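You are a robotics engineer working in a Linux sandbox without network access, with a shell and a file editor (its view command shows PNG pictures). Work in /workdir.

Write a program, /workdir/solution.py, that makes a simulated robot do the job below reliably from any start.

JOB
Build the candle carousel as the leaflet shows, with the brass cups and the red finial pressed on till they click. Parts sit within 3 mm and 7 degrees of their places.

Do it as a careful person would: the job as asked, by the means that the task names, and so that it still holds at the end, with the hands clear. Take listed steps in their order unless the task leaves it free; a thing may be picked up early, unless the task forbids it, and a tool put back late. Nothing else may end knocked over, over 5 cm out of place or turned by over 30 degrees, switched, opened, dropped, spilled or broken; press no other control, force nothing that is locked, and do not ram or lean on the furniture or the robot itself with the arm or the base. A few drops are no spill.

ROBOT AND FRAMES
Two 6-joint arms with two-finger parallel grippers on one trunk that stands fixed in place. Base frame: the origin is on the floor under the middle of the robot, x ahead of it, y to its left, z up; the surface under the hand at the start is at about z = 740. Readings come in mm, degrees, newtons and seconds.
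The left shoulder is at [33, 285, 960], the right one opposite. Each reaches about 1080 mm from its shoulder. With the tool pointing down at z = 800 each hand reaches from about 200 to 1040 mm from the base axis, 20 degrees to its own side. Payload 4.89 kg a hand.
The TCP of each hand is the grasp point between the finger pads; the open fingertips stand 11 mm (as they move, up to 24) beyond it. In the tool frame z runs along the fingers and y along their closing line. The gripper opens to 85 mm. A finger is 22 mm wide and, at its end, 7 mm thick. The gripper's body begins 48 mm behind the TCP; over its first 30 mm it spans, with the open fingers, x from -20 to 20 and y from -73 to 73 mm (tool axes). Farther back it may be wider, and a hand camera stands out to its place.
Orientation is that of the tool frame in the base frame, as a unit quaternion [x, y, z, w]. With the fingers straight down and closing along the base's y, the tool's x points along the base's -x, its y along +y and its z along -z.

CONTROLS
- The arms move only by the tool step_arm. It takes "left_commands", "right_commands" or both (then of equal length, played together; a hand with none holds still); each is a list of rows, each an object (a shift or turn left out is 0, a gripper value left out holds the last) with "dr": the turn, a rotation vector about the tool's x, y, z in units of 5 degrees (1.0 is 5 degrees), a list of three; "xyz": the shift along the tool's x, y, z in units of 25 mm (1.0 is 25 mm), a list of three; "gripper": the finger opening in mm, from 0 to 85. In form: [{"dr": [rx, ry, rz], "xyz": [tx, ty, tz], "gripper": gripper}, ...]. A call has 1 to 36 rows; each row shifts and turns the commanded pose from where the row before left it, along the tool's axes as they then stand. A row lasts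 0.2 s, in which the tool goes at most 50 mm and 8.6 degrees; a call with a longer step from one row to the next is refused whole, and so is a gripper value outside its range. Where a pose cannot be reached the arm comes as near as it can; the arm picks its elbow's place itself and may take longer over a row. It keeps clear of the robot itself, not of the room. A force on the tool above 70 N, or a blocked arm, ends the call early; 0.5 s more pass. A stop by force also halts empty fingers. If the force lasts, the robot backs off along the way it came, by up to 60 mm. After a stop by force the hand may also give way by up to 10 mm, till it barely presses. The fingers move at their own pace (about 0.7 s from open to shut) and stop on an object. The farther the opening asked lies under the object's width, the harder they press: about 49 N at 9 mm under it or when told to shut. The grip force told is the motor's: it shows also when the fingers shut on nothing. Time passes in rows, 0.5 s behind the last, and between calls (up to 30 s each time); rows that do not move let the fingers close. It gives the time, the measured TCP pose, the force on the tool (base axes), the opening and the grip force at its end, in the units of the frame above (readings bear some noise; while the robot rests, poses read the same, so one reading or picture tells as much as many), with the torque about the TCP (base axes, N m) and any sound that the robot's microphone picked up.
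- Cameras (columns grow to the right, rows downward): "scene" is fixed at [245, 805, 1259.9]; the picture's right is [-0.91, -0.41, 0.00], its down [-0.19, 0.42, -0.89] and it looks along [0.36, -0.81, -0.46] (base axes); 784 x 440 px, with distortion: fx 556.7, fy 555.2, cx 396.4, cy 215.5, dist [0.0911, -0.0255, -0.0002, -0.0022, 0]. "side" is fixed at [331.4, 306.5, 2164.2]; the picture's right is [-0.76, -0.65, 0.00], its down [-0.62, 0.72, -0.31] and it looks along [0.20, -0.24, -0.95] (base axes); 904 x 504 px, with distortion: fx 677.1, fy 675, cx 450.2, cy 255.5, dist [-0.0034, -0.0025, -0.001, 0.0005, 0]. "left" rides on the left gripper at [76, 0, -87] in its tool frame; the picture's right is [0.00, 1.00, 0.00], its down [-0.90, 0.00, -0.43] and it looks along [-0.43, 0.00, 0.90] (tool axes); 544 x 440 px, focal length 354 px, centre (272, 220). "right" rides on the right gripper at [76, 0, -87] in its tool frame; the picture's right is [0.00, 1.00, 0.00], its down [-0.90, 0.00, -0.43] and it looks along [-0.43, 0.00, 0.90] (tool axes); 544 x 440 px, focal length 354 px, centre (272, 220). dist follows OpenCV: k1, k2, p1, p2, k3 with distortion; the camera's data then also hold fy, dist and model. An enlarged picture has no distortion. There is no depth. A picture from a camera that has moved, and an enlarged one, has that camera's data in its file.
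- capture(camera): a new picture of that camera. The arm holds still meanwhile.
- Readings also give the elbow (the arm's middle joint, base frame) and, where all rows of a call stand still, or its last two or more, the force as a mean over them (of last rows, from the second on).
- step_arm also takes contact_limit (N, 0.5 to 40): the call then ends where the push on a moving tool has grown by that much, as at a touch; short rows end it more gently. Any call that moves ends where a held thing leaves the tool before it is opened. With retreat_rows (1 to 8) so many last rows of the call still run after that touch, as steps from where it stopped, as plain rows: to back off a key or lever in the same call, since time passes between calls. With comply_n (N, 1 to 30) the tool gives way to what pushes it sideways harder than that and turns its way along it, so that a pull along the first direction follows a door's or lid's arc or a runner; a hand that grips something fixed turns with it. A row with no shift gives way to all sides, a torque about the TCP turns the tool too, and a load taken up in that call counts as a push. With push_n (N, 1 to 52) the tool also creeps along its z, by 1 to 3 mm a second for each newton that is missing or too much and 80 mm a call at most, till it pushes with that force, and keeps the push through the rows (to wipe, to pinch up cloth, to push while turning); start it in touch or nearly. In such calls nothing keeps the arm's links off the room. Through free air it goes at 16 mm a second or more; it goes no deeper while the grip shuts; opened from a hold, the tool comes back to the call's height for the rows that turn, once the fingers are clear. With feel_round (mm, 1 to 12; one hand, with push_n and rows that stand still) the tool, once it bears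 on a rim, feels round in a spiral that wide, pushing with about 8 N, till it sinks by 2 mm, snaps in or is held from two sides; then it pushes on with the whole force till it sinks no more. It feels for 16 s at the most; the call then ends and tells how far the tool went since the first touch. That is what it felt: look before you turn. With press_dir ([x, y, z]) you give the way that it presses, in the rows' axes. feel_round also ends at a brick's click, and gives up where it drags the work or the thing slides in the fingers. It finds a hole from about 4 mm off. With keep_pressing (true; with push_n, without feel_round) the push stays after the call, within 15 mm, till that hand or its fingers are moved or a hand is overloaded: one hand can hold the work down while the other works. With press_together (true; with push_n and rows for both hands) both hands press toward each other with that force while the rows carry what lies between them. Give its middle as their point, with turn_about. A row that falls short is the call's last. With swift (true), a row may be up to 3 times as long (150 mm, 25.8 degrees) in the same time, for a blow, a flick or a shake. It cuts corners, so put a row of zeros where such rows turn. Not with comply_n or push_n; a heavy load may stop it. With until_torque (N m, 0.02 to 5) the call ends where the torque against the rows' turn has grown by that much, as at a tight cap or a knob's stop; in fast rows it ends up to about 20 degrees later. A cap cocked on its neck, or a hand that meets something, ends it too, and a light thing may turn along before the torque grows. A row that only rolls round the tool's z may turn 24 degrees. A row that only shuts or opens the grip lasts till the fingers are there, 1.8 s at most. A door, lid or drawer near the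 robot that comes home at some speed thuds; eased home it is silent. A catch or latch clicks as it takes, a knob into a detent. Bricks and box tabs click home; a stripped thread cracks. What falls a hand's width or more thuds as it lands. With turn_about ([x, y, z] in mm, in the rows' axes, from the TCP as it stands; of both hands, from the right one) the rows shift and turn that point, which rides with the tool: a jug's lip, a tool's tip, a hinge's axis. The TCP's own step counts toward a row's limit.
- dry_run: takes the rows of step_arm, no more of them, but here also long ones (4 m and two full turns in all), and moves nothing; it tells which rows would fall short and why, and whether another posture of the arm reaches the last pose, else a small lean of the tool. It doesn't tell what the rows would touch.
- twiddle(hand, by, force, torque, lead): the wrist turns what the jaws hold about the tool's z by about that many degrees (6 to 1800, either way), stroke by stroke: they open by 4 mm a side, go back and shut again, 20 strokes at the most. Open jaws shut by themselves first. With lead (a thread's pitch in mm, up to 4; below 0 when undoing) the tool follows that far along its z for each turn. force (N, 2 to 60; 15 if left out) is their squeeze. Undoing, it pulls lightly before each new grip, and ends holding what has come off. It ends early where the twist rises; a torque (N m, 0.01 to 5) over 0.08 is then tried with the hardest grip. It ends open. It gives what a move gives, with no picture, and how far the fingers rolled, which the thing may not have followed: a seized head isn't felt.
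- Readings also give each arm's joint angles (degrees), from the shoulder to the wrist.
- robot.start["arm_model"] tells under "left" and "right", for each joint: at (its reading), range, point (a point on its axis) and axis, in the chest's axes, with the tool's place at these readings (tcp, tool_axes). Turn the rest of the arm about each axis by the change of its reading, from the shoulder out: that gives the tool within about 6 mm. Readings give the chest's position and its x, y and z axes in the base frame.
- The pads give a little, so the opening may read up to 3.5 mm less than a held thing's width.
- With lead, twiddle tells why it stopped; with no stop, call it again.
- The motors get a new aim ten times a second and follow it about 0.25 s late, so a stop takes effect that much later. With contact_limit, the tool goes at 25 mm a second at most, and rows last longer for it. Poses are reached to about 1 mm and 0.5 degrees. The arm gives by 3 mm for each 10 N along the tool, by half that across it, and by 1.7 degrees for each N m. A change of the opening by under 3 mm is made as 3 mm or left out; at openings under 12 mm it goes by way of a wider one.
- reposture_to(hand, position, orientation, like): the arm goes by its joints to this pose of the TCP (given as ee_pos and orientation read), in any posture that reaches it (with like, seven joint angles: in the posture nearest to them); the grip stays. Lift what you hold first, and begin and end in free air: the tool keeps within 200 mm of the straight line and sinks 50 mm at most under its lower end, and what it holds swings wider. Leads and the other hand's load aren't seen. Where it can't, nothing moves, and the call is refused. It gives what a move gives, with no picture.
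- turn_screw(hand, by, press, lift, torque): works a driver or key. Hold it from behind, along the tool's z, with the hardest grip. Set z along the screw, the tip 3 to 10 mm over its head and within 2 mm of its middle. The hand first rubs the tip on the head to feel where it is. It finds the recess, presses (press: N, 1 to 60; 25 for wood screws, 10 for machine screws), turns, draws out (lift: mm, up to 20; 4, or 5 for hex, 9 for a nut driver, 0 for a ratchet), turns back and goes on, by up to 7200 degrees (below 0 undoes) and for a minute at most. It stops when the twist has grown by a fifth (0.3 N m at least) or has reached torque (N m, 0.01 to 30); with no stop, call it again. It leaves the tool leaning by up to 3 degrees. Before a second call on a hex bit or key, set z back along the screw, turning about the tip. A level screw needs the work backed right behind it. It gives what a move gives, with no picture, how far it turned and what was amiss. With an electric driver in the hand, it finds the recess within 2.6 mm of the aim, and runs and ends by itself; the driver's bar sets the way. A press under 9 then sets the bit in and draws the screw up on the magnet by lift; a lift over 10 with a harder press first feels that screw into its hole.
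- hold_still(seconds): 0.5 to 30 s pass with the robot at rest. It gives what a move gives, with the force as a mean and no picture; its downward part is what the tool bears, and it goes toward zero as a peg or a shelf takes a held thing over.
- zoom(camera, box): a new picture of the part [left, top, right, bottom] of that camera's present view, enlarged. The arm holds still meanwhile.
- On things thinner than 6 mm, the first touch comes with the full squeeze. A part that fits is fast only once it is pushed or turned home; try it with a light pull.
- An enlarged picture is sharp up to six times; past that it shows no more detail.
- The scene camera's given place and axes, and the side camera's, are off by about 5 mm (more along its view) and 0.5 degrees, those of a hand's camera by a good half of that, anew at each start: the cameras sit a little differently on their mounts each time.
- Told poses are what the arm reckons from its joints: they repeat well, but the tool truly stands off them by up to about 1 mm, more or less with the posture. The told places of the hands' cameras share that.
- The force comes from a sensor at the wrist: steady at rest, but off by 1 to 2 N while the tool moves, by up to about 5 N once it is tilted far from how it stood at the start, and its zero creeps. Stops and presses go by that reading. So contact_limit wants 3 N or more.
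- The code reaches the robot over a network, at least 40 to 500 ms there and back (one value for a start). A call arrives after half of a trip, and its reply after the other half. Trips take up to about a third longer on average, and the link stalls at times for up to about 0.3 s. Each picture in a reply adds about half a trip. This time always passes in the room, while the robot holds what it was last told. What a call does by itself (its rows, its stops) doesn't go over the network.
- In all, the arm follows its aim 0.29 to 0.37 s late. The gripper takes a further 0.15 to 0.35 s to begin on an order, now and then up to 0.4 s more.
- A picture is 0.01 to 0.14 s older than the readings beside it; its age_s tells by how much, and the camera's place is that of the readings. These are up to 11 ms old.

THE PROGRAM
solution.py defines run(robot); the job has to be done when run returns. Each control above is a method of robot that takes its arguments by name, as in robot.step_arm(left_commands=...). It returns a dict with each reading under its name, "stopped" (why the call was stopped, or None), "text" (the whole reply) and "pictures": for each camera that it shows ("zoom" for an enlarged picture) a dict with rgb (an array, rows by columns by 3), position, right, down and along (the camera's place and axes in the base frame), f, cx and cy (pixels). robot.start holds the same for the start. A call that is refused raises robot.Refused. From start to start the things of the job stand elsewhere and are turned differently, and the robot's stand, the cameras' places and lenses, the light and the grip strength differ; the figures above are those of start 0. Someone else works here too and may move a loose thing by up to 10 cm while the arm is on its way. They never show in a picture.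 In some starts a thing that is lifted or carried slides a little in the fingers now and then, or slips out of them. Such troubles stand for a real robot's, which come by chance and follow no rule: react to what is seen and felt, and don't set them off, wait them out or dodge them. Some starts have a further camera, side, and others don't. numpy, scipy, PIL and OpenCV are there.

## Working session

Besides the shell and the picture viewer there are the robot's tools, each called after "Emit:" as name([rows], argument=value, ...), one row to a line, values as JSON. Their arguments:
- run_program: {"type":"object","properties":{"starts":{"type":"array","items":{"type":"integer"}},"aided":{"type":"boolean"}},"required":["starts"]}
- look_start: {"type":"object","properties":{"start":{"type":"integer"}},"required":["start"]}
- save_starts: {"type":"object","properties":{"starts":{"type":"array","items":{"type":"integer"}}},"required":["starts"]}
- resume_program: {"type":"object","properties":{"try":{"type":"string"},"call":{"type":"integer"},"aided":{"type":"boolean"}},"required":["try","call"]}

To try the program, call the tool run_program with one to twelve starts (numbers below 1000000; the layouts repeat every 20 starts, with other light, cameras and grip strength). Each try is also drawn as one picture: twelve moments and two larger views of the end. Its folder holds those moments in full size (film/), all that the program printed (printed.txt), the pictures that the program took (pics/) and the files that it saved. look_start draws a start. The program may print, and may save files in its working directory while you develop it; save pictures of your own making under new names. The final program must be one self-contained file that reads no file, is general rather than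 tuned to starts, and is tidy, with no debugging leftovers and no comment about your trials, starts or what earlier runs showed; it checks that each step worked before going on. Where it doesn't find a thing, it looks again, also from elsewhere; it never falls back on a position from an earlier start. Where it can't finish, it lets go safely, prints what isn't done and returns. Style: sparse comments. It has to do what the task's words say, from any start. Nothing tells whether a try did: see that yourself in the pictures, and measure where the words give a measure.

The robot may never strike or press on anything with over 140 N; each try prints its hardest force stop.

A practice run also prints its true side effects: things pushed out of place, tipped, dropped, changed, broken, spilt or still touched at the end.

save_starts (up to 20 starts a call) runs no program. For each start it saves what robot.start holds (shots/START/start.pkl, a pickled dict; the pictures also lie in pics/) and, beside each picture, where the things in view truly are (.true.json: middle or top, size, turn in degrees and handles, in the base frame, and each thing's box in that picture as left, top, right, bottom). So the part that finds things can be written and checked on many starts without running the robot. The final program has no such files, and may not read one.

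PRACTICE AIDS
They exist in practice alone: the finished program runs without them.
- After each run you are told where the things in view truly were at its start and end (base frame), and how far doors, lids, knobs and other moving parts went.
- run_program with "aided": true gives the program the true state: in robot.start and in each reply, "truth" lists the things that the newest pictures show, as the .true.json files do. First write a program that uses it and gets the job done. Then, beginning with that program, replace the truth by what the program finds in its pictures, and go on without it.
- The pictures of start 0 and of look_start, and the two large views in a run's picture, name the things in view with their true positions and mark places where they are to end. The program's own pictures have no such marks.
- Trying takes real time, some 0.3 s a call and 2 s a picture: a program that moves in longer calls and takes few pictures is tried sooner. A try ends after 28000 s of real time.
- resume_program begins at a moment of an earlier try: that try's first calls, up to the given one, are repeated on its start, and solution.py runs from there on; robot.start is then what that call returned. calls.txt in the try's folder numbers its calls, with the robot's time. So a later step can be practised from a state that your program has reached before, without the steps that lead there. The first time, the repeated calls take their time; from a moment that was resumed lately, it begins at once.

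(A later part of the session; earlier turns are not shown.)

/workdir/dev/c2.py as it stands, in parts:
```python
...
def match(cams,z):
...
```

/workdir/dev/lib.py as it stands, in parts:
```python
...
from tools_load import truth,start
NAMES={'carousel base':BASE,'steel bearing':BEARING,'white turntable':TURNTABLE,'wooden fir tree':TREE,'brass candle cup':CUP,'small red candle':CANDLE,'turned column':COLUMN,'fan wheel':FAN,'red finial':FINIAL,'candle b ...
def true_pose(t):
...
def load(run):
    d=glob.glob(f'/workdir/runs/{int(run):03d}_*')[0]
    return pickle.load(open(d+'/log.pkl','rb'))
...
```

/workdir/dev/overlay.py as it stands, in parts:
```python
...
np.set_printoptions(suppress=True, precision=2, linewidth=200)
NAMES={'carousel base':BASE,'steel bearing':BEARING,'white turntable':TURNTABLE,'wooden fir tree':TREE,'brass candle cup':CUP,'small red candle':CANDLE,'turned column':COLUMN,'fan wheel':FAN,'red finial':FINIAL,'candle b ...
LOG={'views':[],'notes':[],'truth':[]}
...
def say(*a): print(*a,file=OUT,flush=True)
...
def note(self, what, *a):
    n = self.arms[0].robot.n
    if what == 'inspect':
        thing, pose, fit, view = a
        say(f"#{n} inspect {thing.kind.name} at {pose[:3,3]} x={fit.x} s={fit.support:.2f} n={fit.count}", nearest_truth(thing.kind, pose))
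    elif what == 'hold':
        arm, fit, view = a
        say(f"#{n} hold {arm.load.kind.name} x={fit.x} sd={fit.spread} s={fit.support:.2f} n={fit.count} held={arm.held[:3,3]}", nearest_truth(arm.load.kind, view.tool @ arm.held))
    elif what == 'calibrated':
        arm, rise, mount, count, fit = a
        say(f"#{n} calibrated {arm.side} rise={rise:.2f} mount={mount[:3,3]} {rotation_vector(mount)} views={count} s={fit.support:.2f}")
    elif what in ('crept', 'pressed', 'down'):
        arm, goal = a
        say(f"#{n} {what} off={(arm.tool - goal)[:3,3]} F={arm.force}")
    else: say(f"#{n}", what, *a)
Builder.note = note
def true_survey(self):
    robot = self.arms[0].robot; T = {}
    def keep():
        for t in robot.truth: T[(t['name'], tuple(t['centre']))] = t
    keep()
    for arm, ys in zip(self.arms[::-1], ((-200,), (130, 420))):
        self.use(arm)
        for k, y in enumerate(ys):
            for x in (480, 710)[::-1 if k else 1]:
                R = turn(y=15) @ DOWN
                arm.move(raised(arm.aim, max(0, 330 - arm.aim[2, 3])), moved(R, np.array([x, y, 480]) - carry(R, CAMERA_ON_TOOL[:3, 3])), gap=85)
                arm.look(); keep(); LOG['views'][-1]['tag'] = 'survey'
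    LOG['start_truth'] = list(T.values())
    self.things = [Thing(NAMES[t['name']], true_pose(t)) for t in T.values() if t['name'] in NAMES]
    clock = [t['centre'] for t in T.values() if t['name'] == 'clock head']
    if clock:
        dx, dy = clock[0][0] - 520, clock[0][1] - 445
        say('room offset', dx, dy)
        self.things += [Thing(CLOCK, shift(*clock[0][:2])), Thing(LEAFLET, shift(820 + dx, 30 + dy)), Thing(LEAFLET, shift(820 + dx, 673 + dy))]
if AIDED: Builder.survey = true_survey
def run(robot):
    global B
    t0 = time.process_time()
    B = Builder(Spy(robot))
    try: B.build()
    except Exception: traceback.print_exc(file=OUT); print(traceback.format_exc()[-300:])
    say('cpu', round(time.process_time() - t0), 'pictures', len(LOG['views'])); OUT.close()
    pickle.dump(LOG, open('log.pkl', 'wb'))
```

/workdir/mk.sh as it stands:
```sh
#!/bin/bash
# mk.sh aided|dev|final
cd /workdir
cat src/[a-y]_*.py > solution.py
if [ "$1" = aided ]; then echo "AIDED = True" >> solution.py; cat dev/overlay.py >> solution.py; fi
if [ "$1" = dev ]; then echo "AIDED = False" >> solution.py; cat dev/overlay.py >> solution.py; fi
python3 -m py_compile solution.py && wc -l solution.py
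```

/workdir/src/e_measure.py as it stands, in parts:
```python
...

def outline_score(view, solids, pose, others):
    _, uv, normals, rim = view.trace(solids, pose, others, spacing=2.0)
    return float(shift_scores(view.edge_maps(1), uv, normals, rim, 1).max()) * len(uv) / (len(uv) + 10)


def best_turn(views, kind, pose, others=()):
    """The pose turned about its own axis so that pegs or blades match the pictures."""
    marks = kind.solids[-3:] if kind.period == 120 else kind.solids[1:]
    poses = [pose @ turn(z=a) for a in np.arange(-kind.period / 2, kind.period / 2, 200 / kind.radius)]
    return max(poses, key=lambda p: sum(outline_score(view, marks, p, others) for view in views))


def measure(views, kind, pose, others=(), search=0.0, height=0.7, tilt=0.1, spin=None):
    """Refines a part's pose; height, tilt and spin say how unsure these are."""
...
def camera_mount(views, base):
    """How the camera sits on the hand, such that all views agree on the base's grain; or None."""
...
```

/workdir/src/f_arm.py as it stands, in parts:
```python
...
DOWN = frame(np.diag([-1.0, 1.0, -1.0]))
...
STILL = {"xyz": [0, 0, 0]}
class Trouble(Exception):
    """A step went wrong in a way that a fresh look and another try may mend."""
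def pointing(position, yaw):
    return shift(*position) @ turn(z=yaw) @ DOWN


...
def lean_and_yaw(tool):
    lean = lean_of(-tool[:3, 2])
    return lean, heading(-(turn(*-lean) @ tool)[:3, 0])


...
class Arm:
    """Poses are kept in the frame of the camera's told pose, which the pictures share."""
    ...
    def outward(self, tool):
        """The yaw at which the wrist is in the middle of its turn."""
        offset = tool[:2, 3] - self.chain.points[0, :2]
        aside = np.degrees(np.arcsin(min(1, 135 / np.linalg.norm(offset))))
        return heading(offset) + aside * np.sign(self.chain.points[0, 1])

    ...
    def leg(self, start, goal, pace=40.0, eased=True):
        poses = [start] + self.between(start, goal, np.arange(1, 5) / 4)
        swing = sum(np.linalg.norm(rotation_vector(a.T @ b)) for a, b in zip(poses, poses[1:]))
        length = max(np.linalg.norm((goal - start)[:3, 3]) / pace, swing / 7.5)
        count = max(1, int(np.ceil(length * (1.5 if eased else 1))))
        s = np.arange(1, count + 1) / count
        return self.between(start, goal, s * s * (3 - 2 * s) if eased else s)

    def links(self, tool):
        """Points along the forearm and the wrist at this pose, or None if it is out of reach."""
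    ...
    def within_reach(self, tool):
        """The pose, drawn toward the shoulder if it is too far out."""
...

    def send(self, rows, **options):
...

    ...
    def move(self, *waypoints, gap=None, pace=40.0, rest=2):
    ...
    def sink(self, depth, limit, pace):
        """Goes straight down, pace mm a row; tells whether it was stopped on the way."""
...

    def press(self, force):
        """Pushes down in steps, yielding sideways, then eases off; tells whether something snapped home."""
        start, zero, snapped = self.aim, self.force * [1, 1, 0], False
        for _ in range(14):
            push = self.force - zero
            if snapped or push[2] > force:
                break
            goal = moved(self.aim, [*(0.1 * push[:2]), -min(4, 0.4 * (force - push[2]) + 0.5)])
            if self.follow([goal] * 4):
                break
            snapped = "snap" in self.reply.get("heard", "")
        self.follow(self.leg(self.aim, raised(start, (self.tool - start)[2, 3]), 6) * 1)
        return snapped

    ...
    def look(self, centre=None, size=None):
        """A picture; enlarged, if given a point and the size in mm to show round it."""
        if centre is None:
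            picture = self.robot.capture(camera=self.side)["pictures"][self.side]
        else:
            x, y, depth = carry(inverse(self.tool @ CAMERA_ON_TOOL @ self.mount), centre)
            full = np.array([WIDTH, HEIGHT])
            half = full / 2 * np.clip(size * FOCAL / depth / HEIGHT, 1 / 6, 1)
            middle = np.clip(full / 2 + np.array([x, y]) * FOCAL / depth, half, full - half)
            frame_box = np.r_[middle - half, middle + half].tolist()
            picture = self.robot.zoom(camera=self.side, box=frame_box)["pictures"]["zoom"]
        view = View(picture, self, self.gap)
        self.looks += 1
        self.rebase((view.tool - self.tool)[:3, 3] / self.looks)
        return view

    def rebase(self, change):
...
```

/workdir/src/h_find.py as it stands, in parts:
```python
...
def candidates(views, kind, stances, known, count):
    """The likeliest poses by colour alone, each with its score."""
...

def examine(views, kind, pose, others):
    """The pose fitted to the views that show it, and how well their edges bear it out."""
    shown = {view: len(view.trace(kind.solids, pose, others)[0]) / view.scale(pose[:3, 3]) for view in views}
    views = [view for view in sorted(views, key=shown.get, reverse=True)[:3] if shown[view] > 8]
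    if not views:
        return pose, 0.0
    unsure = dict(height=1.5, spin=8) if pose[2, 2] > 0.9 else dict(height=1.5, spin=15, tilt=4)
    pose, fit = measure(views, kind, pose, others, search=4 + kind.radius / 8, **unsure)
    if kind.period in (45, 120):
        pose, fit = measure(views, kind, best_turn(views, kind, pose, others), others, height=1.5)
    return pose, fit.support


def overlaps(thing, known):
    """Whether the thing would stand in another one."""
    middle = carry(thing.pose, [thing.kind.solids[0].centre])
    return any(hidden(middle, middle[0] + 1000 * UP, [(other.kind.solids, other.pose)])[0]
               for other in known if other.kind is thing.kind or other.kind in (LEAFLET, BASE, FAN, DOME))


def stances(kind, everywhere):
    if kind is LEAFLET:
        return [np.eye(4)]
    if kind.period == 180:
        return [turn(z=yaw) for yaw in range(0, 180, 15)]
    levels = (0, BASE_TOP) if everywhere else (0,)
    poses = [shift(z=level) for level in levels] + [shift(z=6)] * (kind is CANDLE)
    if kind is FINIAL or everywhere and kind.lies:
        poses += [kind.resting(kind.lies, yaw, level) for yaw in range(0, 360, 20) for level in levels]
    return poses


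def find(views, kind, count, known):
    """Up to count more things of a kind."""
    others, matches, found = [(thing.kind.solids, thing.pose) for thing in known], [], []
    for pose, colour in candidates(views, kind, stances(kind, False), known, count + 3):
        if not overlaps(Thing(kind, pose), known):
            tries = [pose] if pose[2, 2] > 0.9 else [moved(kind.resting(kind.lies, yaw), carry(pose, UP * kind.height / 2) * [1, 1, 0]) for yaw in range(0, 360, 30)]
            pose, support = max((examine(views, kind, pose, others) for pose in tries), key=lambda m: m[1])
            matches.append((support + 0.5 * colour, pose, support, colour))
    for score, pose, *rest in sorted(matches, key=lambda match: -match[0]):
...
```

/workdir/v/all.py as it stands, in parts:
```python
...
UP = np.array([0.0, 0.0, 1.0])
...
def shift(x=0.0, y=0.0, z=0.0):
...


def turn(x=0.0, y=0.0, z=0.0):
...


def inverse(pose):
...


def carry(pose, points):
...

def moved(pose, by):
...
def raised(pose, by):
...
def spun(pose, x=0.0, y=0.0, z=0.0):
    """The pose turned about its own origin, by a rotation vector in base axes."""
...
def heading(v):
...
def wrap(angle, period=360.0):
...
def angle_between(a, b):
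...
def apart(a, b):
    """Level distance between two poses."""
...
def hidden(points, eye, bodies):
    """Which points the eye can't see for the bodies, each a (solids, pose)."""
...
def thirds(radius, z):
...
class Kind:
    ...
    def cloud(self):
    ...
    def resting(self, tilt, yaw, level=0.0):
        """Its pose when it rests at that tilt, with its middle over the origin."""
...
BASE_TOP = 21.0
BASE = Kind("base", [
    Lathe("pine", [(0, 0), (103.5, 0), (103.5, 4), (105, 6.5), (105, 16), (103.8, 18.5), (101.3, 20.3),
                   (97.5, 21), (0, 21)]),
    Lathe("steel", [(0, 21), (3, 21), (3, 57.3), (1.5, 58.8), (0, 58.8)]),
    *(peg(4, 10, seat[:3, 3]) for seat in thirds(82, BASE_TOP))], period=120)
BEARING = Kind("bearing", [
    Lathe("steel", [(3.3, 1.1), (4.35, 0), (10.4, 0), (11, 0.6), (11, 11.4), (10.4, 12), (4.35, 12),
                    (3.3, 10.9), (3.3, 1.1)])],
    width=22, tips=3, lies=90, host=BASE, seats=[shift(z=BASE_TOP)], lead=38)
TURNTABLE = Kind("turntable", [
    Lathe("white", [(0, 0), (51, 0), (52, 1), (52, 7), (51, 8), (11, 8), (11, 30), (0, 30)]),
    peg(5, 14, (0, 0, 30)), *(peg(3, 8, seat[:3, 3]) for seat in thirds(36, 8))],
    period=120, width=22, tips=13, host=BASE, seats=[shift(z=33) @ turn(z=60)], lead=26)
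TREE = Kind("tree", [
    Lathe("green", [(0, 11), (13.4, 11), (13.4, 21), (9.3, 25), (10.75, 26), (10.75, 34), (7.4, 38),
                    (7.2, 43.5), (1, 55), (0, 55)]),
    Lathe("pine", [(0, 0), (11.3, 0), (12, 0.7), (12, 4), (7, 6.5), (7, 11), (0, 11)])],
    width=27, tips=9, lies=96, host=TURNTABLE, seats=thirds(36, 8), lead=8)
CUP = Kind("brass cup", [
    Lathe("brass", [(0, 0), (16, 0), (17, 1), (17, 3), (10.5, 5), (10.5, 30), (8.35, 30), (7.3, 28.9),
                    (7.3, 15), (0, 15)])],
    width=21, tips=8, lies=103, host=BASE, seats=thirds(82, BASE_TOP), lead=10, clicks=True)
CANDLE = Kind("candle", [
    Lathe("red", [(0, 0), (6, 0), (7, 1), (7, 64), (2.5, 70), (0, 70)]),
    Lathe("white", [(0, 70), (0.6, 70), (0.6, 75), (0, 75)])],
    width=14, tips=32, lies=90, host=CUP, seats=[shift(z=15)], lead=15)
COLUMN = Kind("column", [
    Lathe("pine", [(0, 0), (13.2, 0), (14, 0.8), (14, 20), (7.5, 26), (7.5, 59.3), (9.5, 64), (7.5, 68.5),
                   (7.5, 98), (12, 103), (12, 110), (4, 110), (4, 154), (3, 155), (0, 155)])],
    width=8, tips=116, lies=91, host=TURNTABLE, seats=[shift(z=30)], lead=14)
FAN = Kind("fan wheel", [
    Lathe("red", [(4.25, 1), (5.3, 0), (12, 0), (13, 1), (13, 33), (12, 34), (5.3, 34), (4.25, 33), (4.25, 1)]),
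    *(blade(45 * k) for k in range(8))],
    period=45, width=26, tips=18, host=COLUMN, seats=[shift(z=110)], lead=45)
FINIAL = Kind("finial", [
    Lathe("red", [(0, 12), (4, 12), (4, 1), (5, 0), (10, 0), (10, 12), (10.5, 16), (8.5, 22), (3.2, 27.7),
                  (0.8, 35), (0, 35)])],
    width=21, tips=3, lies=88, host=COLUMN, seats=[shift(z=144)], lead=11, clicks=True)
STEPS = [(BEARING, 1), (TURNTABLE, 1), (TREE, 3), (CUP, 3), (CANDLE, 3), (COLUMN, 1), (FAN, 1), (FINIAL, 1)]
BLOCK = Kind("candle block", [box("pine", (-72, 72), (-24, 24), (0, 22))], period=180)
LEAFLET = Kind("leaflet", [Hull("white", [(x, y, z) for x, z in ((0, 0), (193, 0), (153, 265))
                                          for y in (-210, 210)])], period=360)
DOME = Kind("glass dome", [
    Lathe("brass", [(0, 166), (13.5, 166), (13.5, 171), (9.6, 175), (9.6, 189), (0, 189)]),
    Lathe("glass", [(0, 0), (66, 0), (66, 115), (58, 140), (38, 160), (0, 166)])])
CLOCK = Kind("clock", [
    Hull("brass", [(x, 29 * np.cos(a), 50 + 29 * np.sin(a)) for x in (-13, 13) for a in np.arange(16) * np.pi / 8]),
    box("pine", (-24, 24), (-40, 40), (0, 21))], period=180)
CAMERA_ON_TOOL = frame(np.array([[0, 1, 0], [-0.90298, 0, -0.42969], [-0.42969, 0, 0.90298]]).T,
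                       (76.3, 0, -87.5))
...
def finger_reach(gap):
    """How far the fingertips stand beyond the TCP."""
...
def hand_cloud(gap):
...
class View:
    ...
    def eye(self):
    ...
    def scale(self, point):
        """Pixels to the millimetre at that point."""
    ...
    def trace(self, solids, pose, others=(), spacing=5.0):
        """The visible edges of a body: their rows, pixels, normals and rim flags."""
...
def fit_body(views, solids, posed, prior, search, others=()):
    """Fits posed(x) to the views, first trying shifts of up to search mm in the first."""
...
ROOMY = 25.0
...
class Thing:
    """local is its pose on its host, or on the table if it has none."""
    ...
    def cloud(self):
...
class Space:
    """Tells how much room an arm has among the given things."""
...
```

View /workdir/v/a.png

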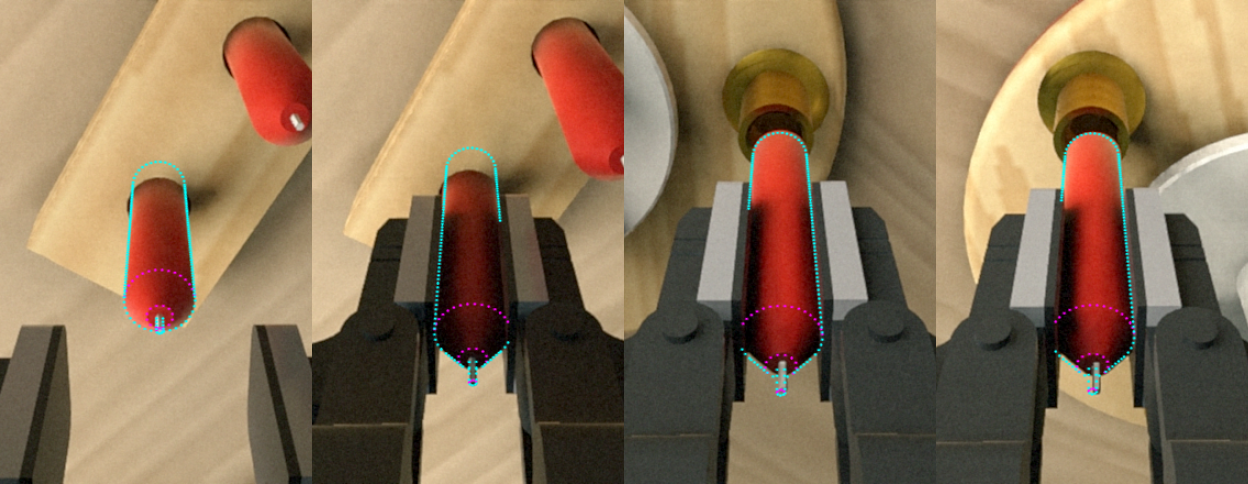

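```bash
cd /workdir; python3 - <<'E'
s=open('src/h_find.py').read()
a=s.index('def examine')
s=s[:a]+'''def examine(views, kind, pose, others):
    """The pose fitted to the views that show it, and how well their edges bear it out."""
    shown = {view: len(view.trace(kind.solids, pose, others)[0]) / view.scale(pose[:3, 3]) for view in views}
    views = [view for view in sorted(views, key=shown.get, reverse=True)[:3] if shown[view] > 8]
    if not views:
        return pose, 0.0
    unsure = dict(height=1.5, spin=8)
    if pose[2, 2] < 0.9:
        middle, unsure = carry(pose, UP * kind.height / 2), dict(height=1.5, spin=15, tilt=3)
        poses = [shift(*middle) @ turn(z=a) @ shift(*-middle) @ pose for a in range(0, 360, 15)]
        pose = max(poses, key=lambda p: sum(outline_score(view, kind.solids, p, others, 3) for view in views))
    pose, fit = measure(views, kind, pose, others, search=4 + kind.radius / 8, **unsure)
    if kind.period in (45, 120):
        pose, fit = measure(views, kind, best_turn(views, kind, pose, others), others, height=1.5)
    return pose, fit.support


def overlaps(thing, known):
    """Whether the thing would stand in another one."""
    middle = carry(thing.pose, [thing.kind.solids[0].centre])
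    inside = [other for other in known if other.kind.radius > 50 and other.kind is not BLOCK]
    return (hidden(middle, middle[0] + 60 * UP, [(other.kind.solids[:2], other.pose) for other in inside])[0]
            or any(np.linalg.norm(carry(other.pose, other.kind.solids[0].centre) - middle) < 18
                   for other in known if other.kind.radius < 50))


def stances(kind, anyhow):
    """The poses to try at each place; with anyhow, also those of a thing that has fallen."""
    if kind.period == 180:
        return [turn(z=yaw) for yaw in range(0, 180, 15)]
    levels = (0, BASE_TOP) if anyhow and kind.width else (0,)
    poses = [shift(z=level) for level in levels] + [shift(z=6)] * (kind is CANDLE)
    if kind is FINIAL or anyhow and kind.lies:
        poses += [kind.resting(kind.lies, yaw, level) for yaw in range(0, 360, 20) for level in levels]
    return poses


def find(views, kind, count, known, anyhow=False):
    """Up to count more things of a kind."""
    others, matches, found = [(thing.kind.solids, thing.pose) for thing in known], [], []
    for pose, colour in candidates(views, kind, stances(kind, anyhow), known, count + 8):
        if sum(score > 0.5 for score, _ in matches) < count and not overlaps(Thing(kind, pose), known):
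            pose, support = examine(views, kind, pose, others)
            matches.append((support * colour, Thing(kind, pose)))
            matches[-1][1].rest = support, colour
    for score, thing in sorted(matches, key=lambda match: -match[0]):
        if score > (0.33 if kind.width else 0.22) and len(found) < count and not overlaps(thing, known + found):
            found.append(thing)
    find.matches = matches
    return found
'''
open('src/h_find.py','w').write(s)

s=open('src/e_measure.py').read()
s=s.replace('def outline_score(view, solids, pose, others):','def outline_score(view, solids, pose, others, reach=1):').replace('uv, normals, rim, 1).max()) * len','uv, normals, rim, reach).max()) * len')
open('src/e_measure.py','w').write(s)
E
cat > src/i_task.py <<'E'
# ---------------------------------------------------------------- the job

OPENING = 16.0
SQUEEZE = 10.0
CONTENTS = [(LEAFLET, 2), (BASE, 1), (FAN, 1), (TURNTABLE, 1), (CANDLE, 3), (BLOCK, 1), (TREE, 3), (CUP, 3),
            (FINIAL, 1), (COLUMN, 1), (BEARING, 1), (CLOCK, 1), (DOME, 1)]


def viewpoint(point, distance, yaw, lean=0.0):
    """The tool's pose from which the camera has the point in the middle of its picture."""
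    tool = turn(z=yaw) @ turn(y=lean) @ DOWN
    return moved(tool, point - carry(tool @ CAMERA_ON_TOOL, (0, 0, distance)))


class Builder:
    def __init__(self, robot):
        self.arms = [Arm(robot, side) for side in ("left", "right")]
        self.things, self.busy, self.views, self.surveys = [], list(self.arms), [], 0

    def every(self, kind):
        return [thing for thing in self.things if thing.kind is kind]

    def bodies(self, *without):
        return [(thing.kind.solids, thing.pose) for thing in self.things if thing not in without]

    def space(self, arm, *without):
        return Space(arm, [thing for thing in self.things if thing not in without])

    def note(self, *what):
        pass

    # ------------------------------------------------------------ getting about

    def park(self, arm):
        side = np.sign(arm.chain.points[0, 1])
        self.go(arm, pointing((400, side * 560, 340), side * 20))
        self.busy.remove(arm)

    def use(self, arm):
        for other in [other for other in self.busy if other is not arm]:
            self.park(other)
        self.busy = [arm]

    def go(self, arm, goal, gap=None):
        route = self.space(arm).route(goal, max(arm.gap, gap or 0))
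        arm.move(*route, gap=gap, pace=25 if arm.load else 40)

    # ------------------------------------------------------------ looking

    def survey(self):
        """Looks over the table from above, each time from other places."""
        aside = np.array([(0, 0), (-40, 60), (30, -60), (-20, -110)][self.surveys % 4])
        self.surveys, self.views = self.surveys + 1, []
        rounds = {"left": [(560, 130), (790, 130), (790, 420), (560, 420)], "right": [(560, -200), (790, -200)]}
        for arm in sorted(self.arms, key=lambda arm: arm not in self.busy):
            self.use(arm)
            for spot in rounds[arm.side] + aside:
                pose = viewpoint(np.r_[spot, 0], 485, 0, 15)
                self.go(arm, arm.within_reach(pose), None if arm.load else 85)
                self.views.append(arm.look())
        self.recognise()

    def recognise(self):
        """Lists anew what the last survey shows; what has been fitted stays with the base."""
        views = [view.calibrate(view.arm.mount, view.arm.level) for view in self.views]
        known, fitted = [], [thing for thing in self.things if thing.host]
        held = [arm.load.kind for arm in self.arms if arm.load]
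        for kind, count in CONTENTS:
            count -= held.count(kind) + sum(thing.kind is kind for thing in fitted)
            found = find(views, kind, count, known) if count else []
            self.note("find", kind, count, found)
            if len(found) < count and kind.width:
                found += find(views, kind, count - len(found), known + found, anyhow=True)
                self.note("find", kind, count, found)
            if kind is BASE and self.every(BASE):
                base, = self.every(BASE)
                if found:
                    twist = wrap(heading(found[0].pose[:3, 0]) - heading(base.pose[:3, 0]), 120)
                    base.pose = spun(moved(base.pose, (found[0].pose - base.pose)[:3, 3]), z=twist)
                found = [base] + fitted
            known += found
        self.things = known

    def inspect(self, arm, thing, size=None, **unsure):
        """Looks at a thing from where the arm is and refines its pose."""
        kind = thing.kind
        size = size or max(2 * kind.radius, 0.8 * kind.height) + 50
        view = arm.look(carry(thing.pose, UP * kind.height / 2), size)
        pose, fit = measure([view], kind, thing.pose, self.bodies(thing) + view.load, **unsure)
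        self.note("inspect", thing, pose, fit, view)
        if fit.support < 0.45:
            raise Trouble(f"the {kind.name} is not where it was")
        thing.pose = pose
        return fit

    def calibrate(self, arm):
        """Feels the base's height, then finds how the camera sits from several views of it."""
        self.use(arm)
        base, = self.every(BASE)
        ahead = arm.outward(base.pose)
        self.go(arm, viewpoint(carry(base.pose, UP * BASE_TOP), 300, ahead), 85)
        self.inspect(arm, base, search=20, height=5)
        base.pose = raised(base.pose, -base.pose[2, 3])
        top = carry(base.pose, UP * BASE_TOP)

        spots = [carry(base.pose @ turn(z=60) @ seat, UP * finger_reach(0)) for seat in thirds(52, BASE_TOP)]
        spot = min(spots, key=lambda spot: np.linalg.norm(spot - arm.chain.points[0]))
        touch = pointing(spot, ahead + wrap(heading(spot - top) - ahead, 180))
        self.go(arm, raised(touch, 20), 0)
        if not arm.sink(35, 4, 2):
            raise Trouble("the base's top wasn't felt")
        arm.press(3)
        rise = (arm.tool - touch)[2, 3]
        arm.level += rise
        arm.rebase(-rise * UP)
        arm.move(raised(arm.aim, 50), rest=0)

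        views, space = [], self.space(arm)
        for distance, yaw, lean in ((400, 0, 0), (260, 0, 0), (260, -115, 0), (260, 115, 0),
                                    (330, 0, -22), (330, 0, 22)):
            poses = (viewpoint(top, distance + more, ahead + yaw + twist, lean)
                     for more in (0, 50, -30) for twist in (0, -25, 25))
            pose = next((pose for pose in poses if space.room([pose], 85) >= ROOMY), None)
            if pose is not None:
                self.go(arm, pose, 85)
                views.append(arm.look(top, 235))
        mount = camera_mount(views, base.pose) if len(views) >= 4 else None
        if mount is None:
            raise Trouble("the views of the base don't agree")
        arm.mount = mount
        base.pose, fit = measure(views, BASE, base.pose, self.bodies(base), search=8, height=0.01)
        self.note("calibrated", arm, rise, mount, len(views), fit)

    # ------------------------------------------------------------ taking up and putting down

    def grips(self, thing):
        """Sets of tool poses that grip the thing, the best set first."""
        kind, pose = thing.kind, thing.pose
        reach = finger_reach(kind.width)
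        if thing.upright:
            tips = carry(pose, UP * kind.tips)
            yaws = heading(pose[:3, 0]) + np.arange(22.5, 360, 45) if kind is FAN else np.arange(0, 360, 15)
            for leans in ((0,), (-15, 15)):
                yield [shift(*tips) @ turn(z=yaw) @ turn(y=lean) @ shift(z=reach + abs(lean) / 5) @ DOWN
                       for yaw in yaws for lean in leans]
        else:
            point, yaw = carry(pose, UP * 12.5), heading(pose[:3, 2])
            for leans in ((30, 35), (0,)):
                yield [shift(*point) @ turn(z=yaw) @ turn(y=lean) @ turn(z=flip) @ shift(z=reach - 3) @ DOWN
                       for lean in leans for flip in (0, 180)]

    def choose(self, things, seat):
        """The arm, the thing and the grip on it, in the thing's frame, that leave the most room."""
        options = []
        for arm in self.arms:
            delivers = arm.links(pointing(seat[:3, 3] + 100 * UP, arm.outward(seat))) is not None
            for thing in things:
                space, gap = self.space(arm, thing), thing.kind.width + OPENING
                far = np.linalg.norm((thing.pose[:3, 3] - arm.chain.points[0])[:2])
                for rank, grips in enumerate(self.grips(thing)):
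                    count = len(options)
                    for grip in grips:
                        room = space.room([grip, raised(grip, 25), self.hover(thing, grip)], gap)
                        twist = abs(wrap(lean_and_yaw(grip)[1] - arm.outward(grip)))
                        worth = min(room, 15) - 12 * rank - 30 * (not delivers) - far / 100 - twist / 60
                        if room > 3:
                            options.append((worth, arm, thing, inverse(thing.pose) @ grip))
                    if len(options) > count:
                        break
        if not options:
            raise Trouble(f"there is no room to grip the {things[0].kind.name}")
        return max(options, key=lambda option: option[0])[1:]

    def hover(self, thing, grip):
        lowest = carry(grip, hand_cloud(round(thing.kind.width)))[:, 2].min()
        return raised(grip, thing.cloud[:, 2].max() + 15 - lowest)

    def take(self, arm, thing, grip):
        kind = thing.kind
        unsure = {} if thing.upright else dict(tilt=1.5, spin=8)
        self.use(arm)
        self.go(arm, self.hover(thing, thing.pose @ grip), kind.width + OPENING)
        self.inspect(arm, thing, search=12, **unsure)
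        arm.move(self.hover(thing, thing.pose @ grip), rest=0)
        if arm.sink((arm.aim - thing.pose @ grip)[2, 3], 5, 5):
            raise Trouble(f"the fingers met something at the {kind.name}")
        arm.grip(kind.width - SQUEEZE)
        if not -4.5 < arm.gap - kind.width < 2:
            raise Trouble(f"the {kind.name} is not between the fingers")
        self.inspect(arm, thing, **unsure)
        self.things.remove(thing)
        arm.load, arm.held = thing, inverse(arm.tool) @ thing.pose
        arm.move(raised(arm.aim, 25), pace=8, rest=0)

    def let_go(self, arm):
        thing, arm.load = arm.load, None
        thing.pose = arm.tool @ arm.held
        self.things.append(thing)
        arm.grip(thing.kind.width + OPENING)
        arm.move(self.hover(thing, arm.aim), pace=12)

    def check_hold(self, arm):
        """Looks how the load sits in the fingers; tells whether it has slid."""
        kind, held = arm.load.kind, arm.held
        view = arm.look(carry(arm.tool @ held, UP * kind.height / 2), max(2 * kind.radius, 0.8 * kind.height) + 40)

        def slid(x):
            return shift(x[0], x[3], x[1]) @ turn(y=x[2]) @ held

        fit = fit_body([view], kind.solids, lambda x: view.tool @ slid(x), [3, 3, 4, 0.3], 8, self.bodies())
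        self.note("hold", arm, fit, view)
        if fit.support < 0.45:
            raise Trouble(f"the {kind.name} is askew in the fingers")
        if np.all(np.abs(fit.x) < 0.5 + 2 * fit.spread):
            return False
        arm.held = slid(fit.x)
        return True

    def free_spots(self):
        places = [thing.pose[:2, 3] for thing in self.things if thing.kind.width or thing.kind in (BASE, BLOCK)]
        self.places = np.r_[getattr(self, "places", np.zeros((0, 2))), places]
        planes = ConvexHull(self.places).equations
        grid = np.mgrid[380:800:40, -400:500:40, 0:1].reshape(3, -1).T
        return grid[(grid[:, :2] @ planes[:, :2].T + planes[:, 2]).max(1) < 40]

    def set_down(self, arm):
        """Stands the load on a free spot, or lays it there if the grip doesn't allow that."""
        kind, space, options = arm.load.kind, self.space(arm), []
        stance = np.eye(4) if arm.held[2, 2] < -0.4 else kind.resting(kind.lies, 0)
        if stance[2, 2] < 0.9:
            rolls = [stance @ turn(z=roll) for roll in range(360)]
            stance = min(rolls, key=lambda pose: (pose @ inverse(arm.held))[2, 2])
        for spot in self.free_spots():
            free = space.distance([spot + 20 * UP], 130 + kind.radius) - kind.radius
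            reach = max(np.linalg.norm((spot - other.chain.points[0])[:2]) for other in self.arms)
            for yaw in range(0, 360, 30) if free > 50 else ():
                tool = shift(*spot) @ turn(z=yaw) @ stance @ inverse(arm.held)
                twist = abs(wrap(lean_and_yaw(tool)[1] - arm.outward(tool)))
                options.append((free / 4 - apart(tool, arm.aim) / 30 - max(reach - 800, 0) / 10 - twist / 30, tool))
        tools = (tool for _, tool in sorted(options, key=lambda option: -option[0]))
        tool = next((tool for tool in tools if space.room([tool, raised(tool, 50)], kind.width + OPENING) > 15), None)
        if tool is None:
            raise Trouble(f"there is no room to put the {kind.name} down")
        place = tool @ arm.held
        self.go(arm, raised(tool, 15))
        if self.check_hold(arm):
            arm.move(raised(place @ inverse(arm.held), 15))
        arm.sink(20, 4, 1.2)
        self.note("down", arm, tool)
        self.let_go(arm)

    # ------------------------------------------------------------ fitting

    def fit(self, arm, host, seat):
        thing, kind, space = arm.load, arm.load.kind, self.space(arm)
        base, = self.every(BASE)

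        def goal(yaw):
            return host.pose @ seat @ turn(z=yaw) @ inverse(arm.held)

        def lookout(yaw):
            tool = raised(goal(yaw), max(kind.lead + 60, 110 - kind.tips))
            return tool @ shift(x=-40 if kind.radius < 30 else -55)

        def worth(yaw):
            room = min(space.room([raised(goal(yaw), z) for z in (0, 30, 60)], kind.width + OPENING),
                       space.room([lookout(yaw)], kind.width, True) * 2)
            return min(room, 15) - abs(wrap(lean_and_yaw(goal(yaw))[1] - arm.outward(goal(yaw)))) / 40

        def short():
            return (arm.tool - goal(yaw))[2, 3]

        yaw = max(np.arange(0, 360, kind.period or 15), key=worth)
        self.go(arm, lookout(yaw))
        self.inspect(arm, base, search=10, height=0.2)
        if host is not base:
            self.inspect(arm, host, search=4, height=0.2)
        self.check_hold(arm)
        for aside in ((0, 0), (1.5, 0), (-1.5, 0), (0, 1.5), (0, -1.5), (3, 0), (-3, 0)):
            self.go(arm, raised(goal(yaw), kind.lead + 8) @ shift(*aside))
            if self.check_hold(arm):
                arm.move(raised(goal(yaw), kind.lead + 8) @ shift(*aside))
            arm.sink(kind.lead + 11, 4, 1.5)
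            self.note("crept", arm, goal(yaw))
            snapped = arm.press(8)
            self.note("pressed", arm, goal(yaw))
            if short() < kind.lead - 3:
                break
            arm.move(raised(arm.aim, 10), pace=5, rest=0)
        else:
            raise Trouble(f"the {kind.name} does not go on")
        if kind.clicks and not snapped:
            snapped = arm.press(55)
            self.note("pressed", arm, goal(yaw))
        self.let_go(arm)
        thing.host, thing.local = host, seat
        self.inspect(arm, thing, height=0.2)

    def add(self, kind, host, seat):
        for _ in range(12):
            try:
                arm = next((arm for arm in self.arms if arm.load), None)
                if arm is None:
                    loose = [thing for thing in self.every(kind) if not thing.host]
                    if not loose:
                        raise Trouble(f"no loose {kind.name} is in sight")
                    arm, thing, grip = self.choose(loose, host.pose @ seat)
                    self.take(arm, thing, grip)
                if arm.held[2, 2] < -0.99:
                    return self.fit(arm, host, seat)
                self.set_down(arm)
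            except Trouble as trouble:
                self.note("TROUBLE", trouble)
                self.recover()
        raise Trouble(f"the {kind.name} is not fitted")

    def recover(self):
        for arm in self.busy:
            arm.send([STILL] * 3)
            if arm.load and arm.gap < arm.load.kind.width - 5:
                arm.load = None
            if not arm.load and arm.tool[2, 3] < 200:
                arm.grip(arm.gap + OPENING)
            arm.move(arm.within_reach(raised(arm.aim, 40)), pace=10, rest=0)
        self.survey()

    def build(self):
        self.survey()
        self.free_spots()
        for arm in self.arms[::-1]:
            self.calibrate(arm)
        self.recognise()
        for kind, _ in STEPS:
            for host in self.every(kind.host):
                for seat in kind.seats:
                    self.add(kind, host, seat)
        self.park(self.busy[0])


def run(robot):
    Builder(robot).build()
E
python3 - <<'E'
s=open('/workdir/dev/overlay.py').read()
a=s.index('def true_survey'); b=s.index('def run(robot)')
s=s[:a]+s[b:]
s=s.replace("'clear dome':DOME}","'clear dome':DOME,'clock head':CLOCK,'carousel leaflet':LEAFLET}")
s=s.replace("    else: say(f\"#{n}\", what, *a)","""    elif what == 'find':
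        kind, count, found = a
        if count: say(f"#{n} find {kind.name} {len(found)}/{count}", *[f"[{t.rest[0]:.2f} {t.rest[1]:.2f} {t.pose[:3,3].round()} {angle_between(t.pose[:3,2],UP):.0f}]" + '*' * (t in found) for _, t in sorted(find.matches, key=lambda m: -m[0])[:count + 1]])
    elif what == 'TROUBLE':
        say(f"#{n}", what, *a); print(f"#{n}", *a)
    else: say(f"#{n}", what, *a)""")
s=s.replace("    return v\nArm.look","    if not a: LOG['views'][-1]['tag'] = 'survey'\n    return v\nArm.look")
s=s.replace("print(traceback.format_exc()[-300:])","print(traceback.format_exc()[-160:])")
open('/workdir/dev/overlay.py','w').write(s)
s=open('/workdir/src/f_arm.py').read()
s=s.replace("self.leg(self.aim, raised(start, (self.tool - start)[2, 3]), 6) * 1)","self.leg(self.aim, raised(self.aim, (self.tool - self.aim)[2, 3]), 6))").replace("start, zero, snapped = self.aim, self.force * [1, 1, 0], False","snapped = False").replace("push = self.force - zero","push = self.force")
open('/workdir/src/f_arm.py','w').write(s)
E
./mk.sh aided
```

```text
1416 solution.py
```

Emit:
run_program(starts=[101,102,103,104], aided=true)

```text
start 101: the program ran to its end; ended at 1853 s after 627 calls; force stops 0; side effects: none; picture: runs/009_start101/film.png
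truly, at the start (base frame, mm): carousel base middle [595.0, -70.0, 769.0], turned -92.0 degrees; steel bearing middle [431.0, -78.0, 746.0], turned 138.0 degrees; white turntable middle [606.0, 136.0, 762.0], turned -45.0 degrees; wooden fir tree middle [814.0, 255.0, 767.0], turned 21.0 degrees; wooden fir tree middle [780.0, 184.0, 767.0], turned -26.0 degrees; wooden fir tree middle [417.0, -139.0, 767.0], turned -45.0 degrees; turned column middle [722.0, 105.0, 817.0], turned 81.0 degrees; fan wheel middle [644.0, -344.0, 757.0], turned 4.0 degrees; small red candle middle [452.0, -265.0, 781.0], turned 108.0 degrees; small red candle middle [466.0, -308.0, 781.0], turned 108.0 degrees; small red candle middle [480.0, -350.0, 781.0], turned 108.0 degrees; red finial middle [558.0, 305.0, 751.0], turned 11.0 degrees; brass candle cup middle [492.0, 181.0, 755.0], turned -39.0 degrees; brass candle cup middle [774.0, -80.0, 755.0], turned 111.0 degrees; brass candle cup middle [772.0, -204.0, 755.0], turned 171.0 degrees; clock head middle [520.0, 395.0, 783.0], turned -90.0 degrees
truly, at the end (base frame, mm): carousel base middle [594.0, -69.0, 769.0], turned -91.0 degrees; steel bearing middle [594.0, -70.0, 767.0], turned 121.0 degrees; white turntable middle [594.0, -69.0, 795.0], turned -91.0 degrees; wooden fir tree middle [611.0, -101.0, 808.0], turned -25.0 degrees; wooden fir tree middle [558.0, -69.0, 808.0], turned -44.0 degrees; wooden fir tree middle [612.0, -39.0, 808.0], turned -27.0 degrees; turned column middle [594.0, -70.0, 880.0], turned 67.0 degrees; fan wheel middle [594.0, -70.0, 930.0], turned 60.0 degrees; small red candle middle [554.0, 2.0, 811.0], turned 167.0 degrees; small red candle middle [551.0, -140.0, 811.0], turned 119.0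 degrees; small red candle middle [676.0, -71.0, 811.0], turned 152.0 degrees; red finial middle [558.0, 305.0, 751.0], turned 11.0 degrees; brass candle cup middle [676.0, -71.0, 776.0], turned -52.0 degrees; brass candle cup middle [551.0, -140.0, 776.0], turned 130.0 degrees; brass candle cup middle [554.0, 2.0, 776.0], turned 136.0 degrees; carousel leaflet middle [914.0, -80.0, 873.0], turned -90.0 degrees
#122 the right arm did not get there (stopped in row 5 (right hand): the held thing left the tool; the commanded pose is now the measured one)
#402 the finial is not where it was
#421 the finial is not where it was
#440 the finial is not where it was
#459 the finial is not where it was
#478 the finial is not where it was
#497 the finial is not where it was
#516 the finial is not where it was
#535 the finial is not where it was
#554 the finial is not where it was
#573 the finial is not where it was
#592 the finial is not where it was
#611 the finial is not where it was
~~~~^^^^^^^^^^^^^^^^^^
  File "solution.py", line 1317, in add
    raise Trouble(f"the {kind.name} is not fitted")
<run_path>.Trouble: the finial is not fitted

start 102: the program ran to its end; ended at 1534 s after 500 calls; force stops 0; side effects: none; picture: runs/009_start102/film.png
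truly, at the start (base frame, mm): carousel base middle [602.0, -47.0, 769.0], turned -89.0 degrees; steel bearing middle [672.0, 175.0, 746.0], turned -29.0 degrees; white turntable middle [491.0, 177.0, 762.0], turned 86.0 degrees; wooden fir tree middle [744.0, 149.0, 767.0], turned 100.0 degrees; wooden fir tree middle [607.0, 288.0, 767.0], turned 3.0 degrees; wooden fir tree middle [426.0, 37.0, 767.0], turned 154.0 degrees; turned column middle [677.0, 96.0, 817.0], turned 106.0 degrees; fan wheel middle [689.0, -283.0, 757.0], turned -163.0 degrees; small red candle middle [393.0, -163.0, 781.0], turned 61.0 degrees; small red candle middle [371.0, -203.0, 781.0], turned 61.0 degrees; small red candle middle [350.0, -242.0, 781.0], turned 61.0 degrees; red finial middle [603.0, 134.0, 751.0], turned -19.0 degrees; brass candle cup middle [778.0, 56.0, 755.0], turned -23.0 degrees; brass candle cup middle [748.0, -16.0, 755.0], turned 101.0 degrees; brass candle cup middle [743.0, -77.0, 755.0], turned -175.0 degrees; clock head middle [520.0, 445.0, 783.0], turned -90.0 degrees
truly, at the end (base frame, mm): carousel base middle [602.0, -47.0, 769.0], turned -89.0 degrees; steel bearing middle [602.0, -46.0, 767.0], turned -11.0 degrees; white turntable middle [602.0, -46.0, 795.0], turned 30.0 degrees; wooden fir tree middle [620.0, -77.0, 808.0], turned 72.0 degrees; wooden fir tree middle [566.0, -47.0, 808.0], turned -10.0 degrees; wooden fir tree middle [620.0, -15.0, 808.0], turned -131.0 degrees; turned column middle [677.0, 96.0, 817.0], turned 106.0 degrees; fan wheel middle [689.0, -283.0, 757.0], turned -163.0 degrees; small red candle middle [559.0, 23.0, 811.0], turned 77.0 degrees; small red candle middle [684.0, -45.0, 811.0], turned 48.0 degrees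; small red candle middle [572.0, -112.0, 819.0], turned 84.0 degrees; red finial middle [603.0, 134.0, 751.0], turned -19.0 degrees; brass candle cup middle [562.0, -119.0, 776.0], turned -68.0 degrees; brass candle cup middle [560.0, 23.0, 776.0], turned 56.0 degrees; brass candle cup middle [684.0, -45.0, 776.0], turned 180.0 degrees; clock head middle [520.0, 445.0, 783.0], turned -90.0 degrees
#168 the brass cup is not where it was
#319 the candle is not where it was
#335 no loose candle is in sight
#350 no loose candle is in sight
#365 no loose candle is in sight
#380 no loose candle is in sight
#395 no loose candle is in sight
#410 no loose candle is in sight
#425 no loose candle is in sight
#440 no loose candle is in sight
#455 no loose candle is in sight
#470 no loose candle is in sight
#485 no loose candle is in sight
~~~~^^^^^^^^^^^^^^^^^^
  File "solution.py", line 1317, in add
    raise Trouble(f"the {kind.name} is not fitted")
<run_path>.Trouble: the candle is not fitted

start 103: the program ran to its end; ended at 1033 s after 357 calls; force stops 0; side effects: none; picture: runs/009_start103/film.png
truly, at the start (base frame, mm): carousel base middle [595.0, 20.0, 769.0], turned -90.0 degrees; steel bearing middle [398.0, 6.0, 746.0], turned -38.0 degrees; white turntable middle [460.0, 284.0, 762.0], turned 90.0 degrees; wooden fir tree middle [846.0, 350.0, 767.0], turned -104.0 degrees; wooden fir tree middle [530.0, 171.0, 767.0], turned 90.0 degrees; wooden fir tree middle [416.0, 127.0, 767.0], turned -70.0 degrees; turned column middle [746.0, 196.0, 817.0], turned 102.0 degrees; fan wheel middle [682.0, -230.0, 757.0], turned 94.0 degrees; small red candle middle [517.0, -201.0, 781.0], turned 86.0 degrees; small red candle middle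 [514.0, -246.0, 781.0], turned 86.0 degrees; small red candle middle [510.0, -291.0, 781.0], turned 86.0 degrees; red finial middle [632.0, 265.0, 751.0], turned -2.0 degrees; brass candle cup middle [756.0, 99.0, 755.0], turned 106.0 degrees; brass candle cup middle [774.0, -66.0, 755.0], turned -20.0 degrees; brass candle cup middle [688.0, 198.0, 755.0], turned 150.0 degrees; candle block middle [514.0, -246.0, 751.0], turned 86.0 degrees
truly, at the end (base frame, mm): carousel base middle [595.0, 20.0, 769.0], turned -90.0 degrees; steel bearing middle [595.0, 20.0, 767.0], turned -40.0 degrees; white turntable middle [595.0, 20.0, 795.0], turned 30.0 degrees; wooden fir tree middle [613.0, -11.0, 808.0], turned -136.0 degrees; wooden fir tree middle [559.0, 20.0, 808.0], turned 86.0 degrees; wooden fir tree middle [613.0, 51.0, 808.0], turned -8.0 degrees; turned column middle [746.0, 196.0, 817.0], turned 102.0 degrees; fan wheel middle [682.0, -230.0, 757.0], turned 94.0 degrees; small red candle middle [517.0, -201.0, 781.0], turned 86.0 degrees; small red candle middle [514.0, -246.0, 781.0], turned 86.0 degrees; small red candle middle [510.0, -291.0, 781.0], turned 86.0 degrees; red finial middle [632.0, 265.0, 751.0], turned -2.0 degrees; brass candle cup middle [756.0, 99.0, 755.0], turned 106.0 degrees; brass candle cup middle [774.0, -66.0, 755.0], turned -20.0 degrees; brass candle cup middle [688.0, 198.0, 755.0], turned 150.0 degrees; clock head middle [520.0, 495.0, 783.0], turned -90.0 degrees
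#153 there is no room to grip the tree
#191 the tree is not where it was
#207 no loose tree is in sight
#222 no loose tree is in sight
#237 no loose tree is in sight
#252 no loose tree is in sight
#267 no loose tree is in sight
#282 no loose tree is in sight
#297 no loose tree is in sight
#312 no loose tree is in sight
#327 no loose tree is in sight
#342 no loose tree is in sight
~~~~~~^^^^^^^^^^^^^^^^^^
  File "solution.py", line 1317, in add
    raise Trouble(f"the {kind.name} is not fitted")
<run_path>.Trouble: the tree is not fitted

start 104: the program ran to its end; ended at 1233 s after 468 calls; force stops 0; side effects: none; picture: runs/009_start104/film.png
truly, at the start (base frame, mm): carousel base middle [660.0, 4.0, 769.0], turned -95.0 degrees; steel bearing middle [723.0, 146.0, 746.0], turned -82.0 degrees; white turntable middle [567.0, 257.0, 762.0], turned -88.0 degrees; wooden fir tree middle [892.0, 223.0, 767.0], turned 132.0 degrees; wooden fir tree middle [645.0, 345.0, 767.0], turned 48.0 degrees; wooden fir tree middle [672.0, 240.0, 767.0], turned 29.0 degrees; turned column middle [859.0, 1.0, 817.0], turned 54.0 degrees; fan wheel middle [772.0, -331.0, 757.0], turned -163.0 degrees; small red candle middle [595.0, -247.0, 781.0], turned 100.0 degrees; small red candle middle [602.0, -291.0, 781.0], turned 100.0 degrees; small red candle middle [610.0, -336.0, 781.0], turned 100.0 degrees; red finial middle [746.0, 216.0, 751.0], turned 161.0 degrees; brass candle cup middle [773.0, 282.0, 755.0], turned -164.0 degrees; brass candle cup middle [839.0, 75.0, 755.0], turned 77.0 degrees; brass candle cup middle [822.0, -181.0, 755.0], turned 178.0 degrees; clock head middle [620.0, 445.0, 783.0], turned -90.0 degrees
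truly, at the end (base frame, mm): carousel base middle [658.0, 4.0, 769.0], turned -94.0 degrees; steel bearing middle [658.0, 4.0, 767.0], turned -93.0 degrees; white turntable middle [658.0, 4.0, 795.0], turned -94.0 degrees; wooden fir tree middle [674.0, -28.0, 808.0], turned 96.0 degrees; wooden fir tree middle [678.0, 34.0, 808.0], turned 90.0 degrees; wooden fir tree middle [623.0, 7.0, 808.0], turned 11.0 degrees; turned column middle [658.0, 5.0, 880.0], turned 33.0 degrees; fan wheel middle [658.0, 5.0, 930.0], turned -125.0 degrees; small red candle middle [613.0, -64.0, 811.0], turned 126.0 degrees; small red candle middle [622.0, 78.0, 811.0], turned 168.0 degrees; small red candle middle [740.0, -2.0, 811.0], turned 170.0 degrees; red finial middle [663.0, 390.0, 755.0], turned 25.0 degrees; brass candle cup middle [740.0, -2.0, 776.0], turned 178.0 degrees; brass candle cup middle [612.0, -64.0, 776.0], turned 132.0 degrees; brass candle cup middle [623.0, 78.0, 776.0], turned -112.0 degrees; clock head middle [620.0, 445.0, 783.0], turned -90.0 degrees
#63 the left arm did not get there (stopped in row 6 (left hand): the held thing left the tool; the commanded pose is now the measured one)
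#82 the bearing is not where it was
#414 there is no room to put the finial down
#430 there is no room to put the finial down
#445 there is no room to put the finial down
#460 there is no room to put the finial down
")
<run_path>.Trouble: the left arm did not get there (stopped in row 20 (left hand): the held thing left the tool; the commanded pose is now the measured one)
```

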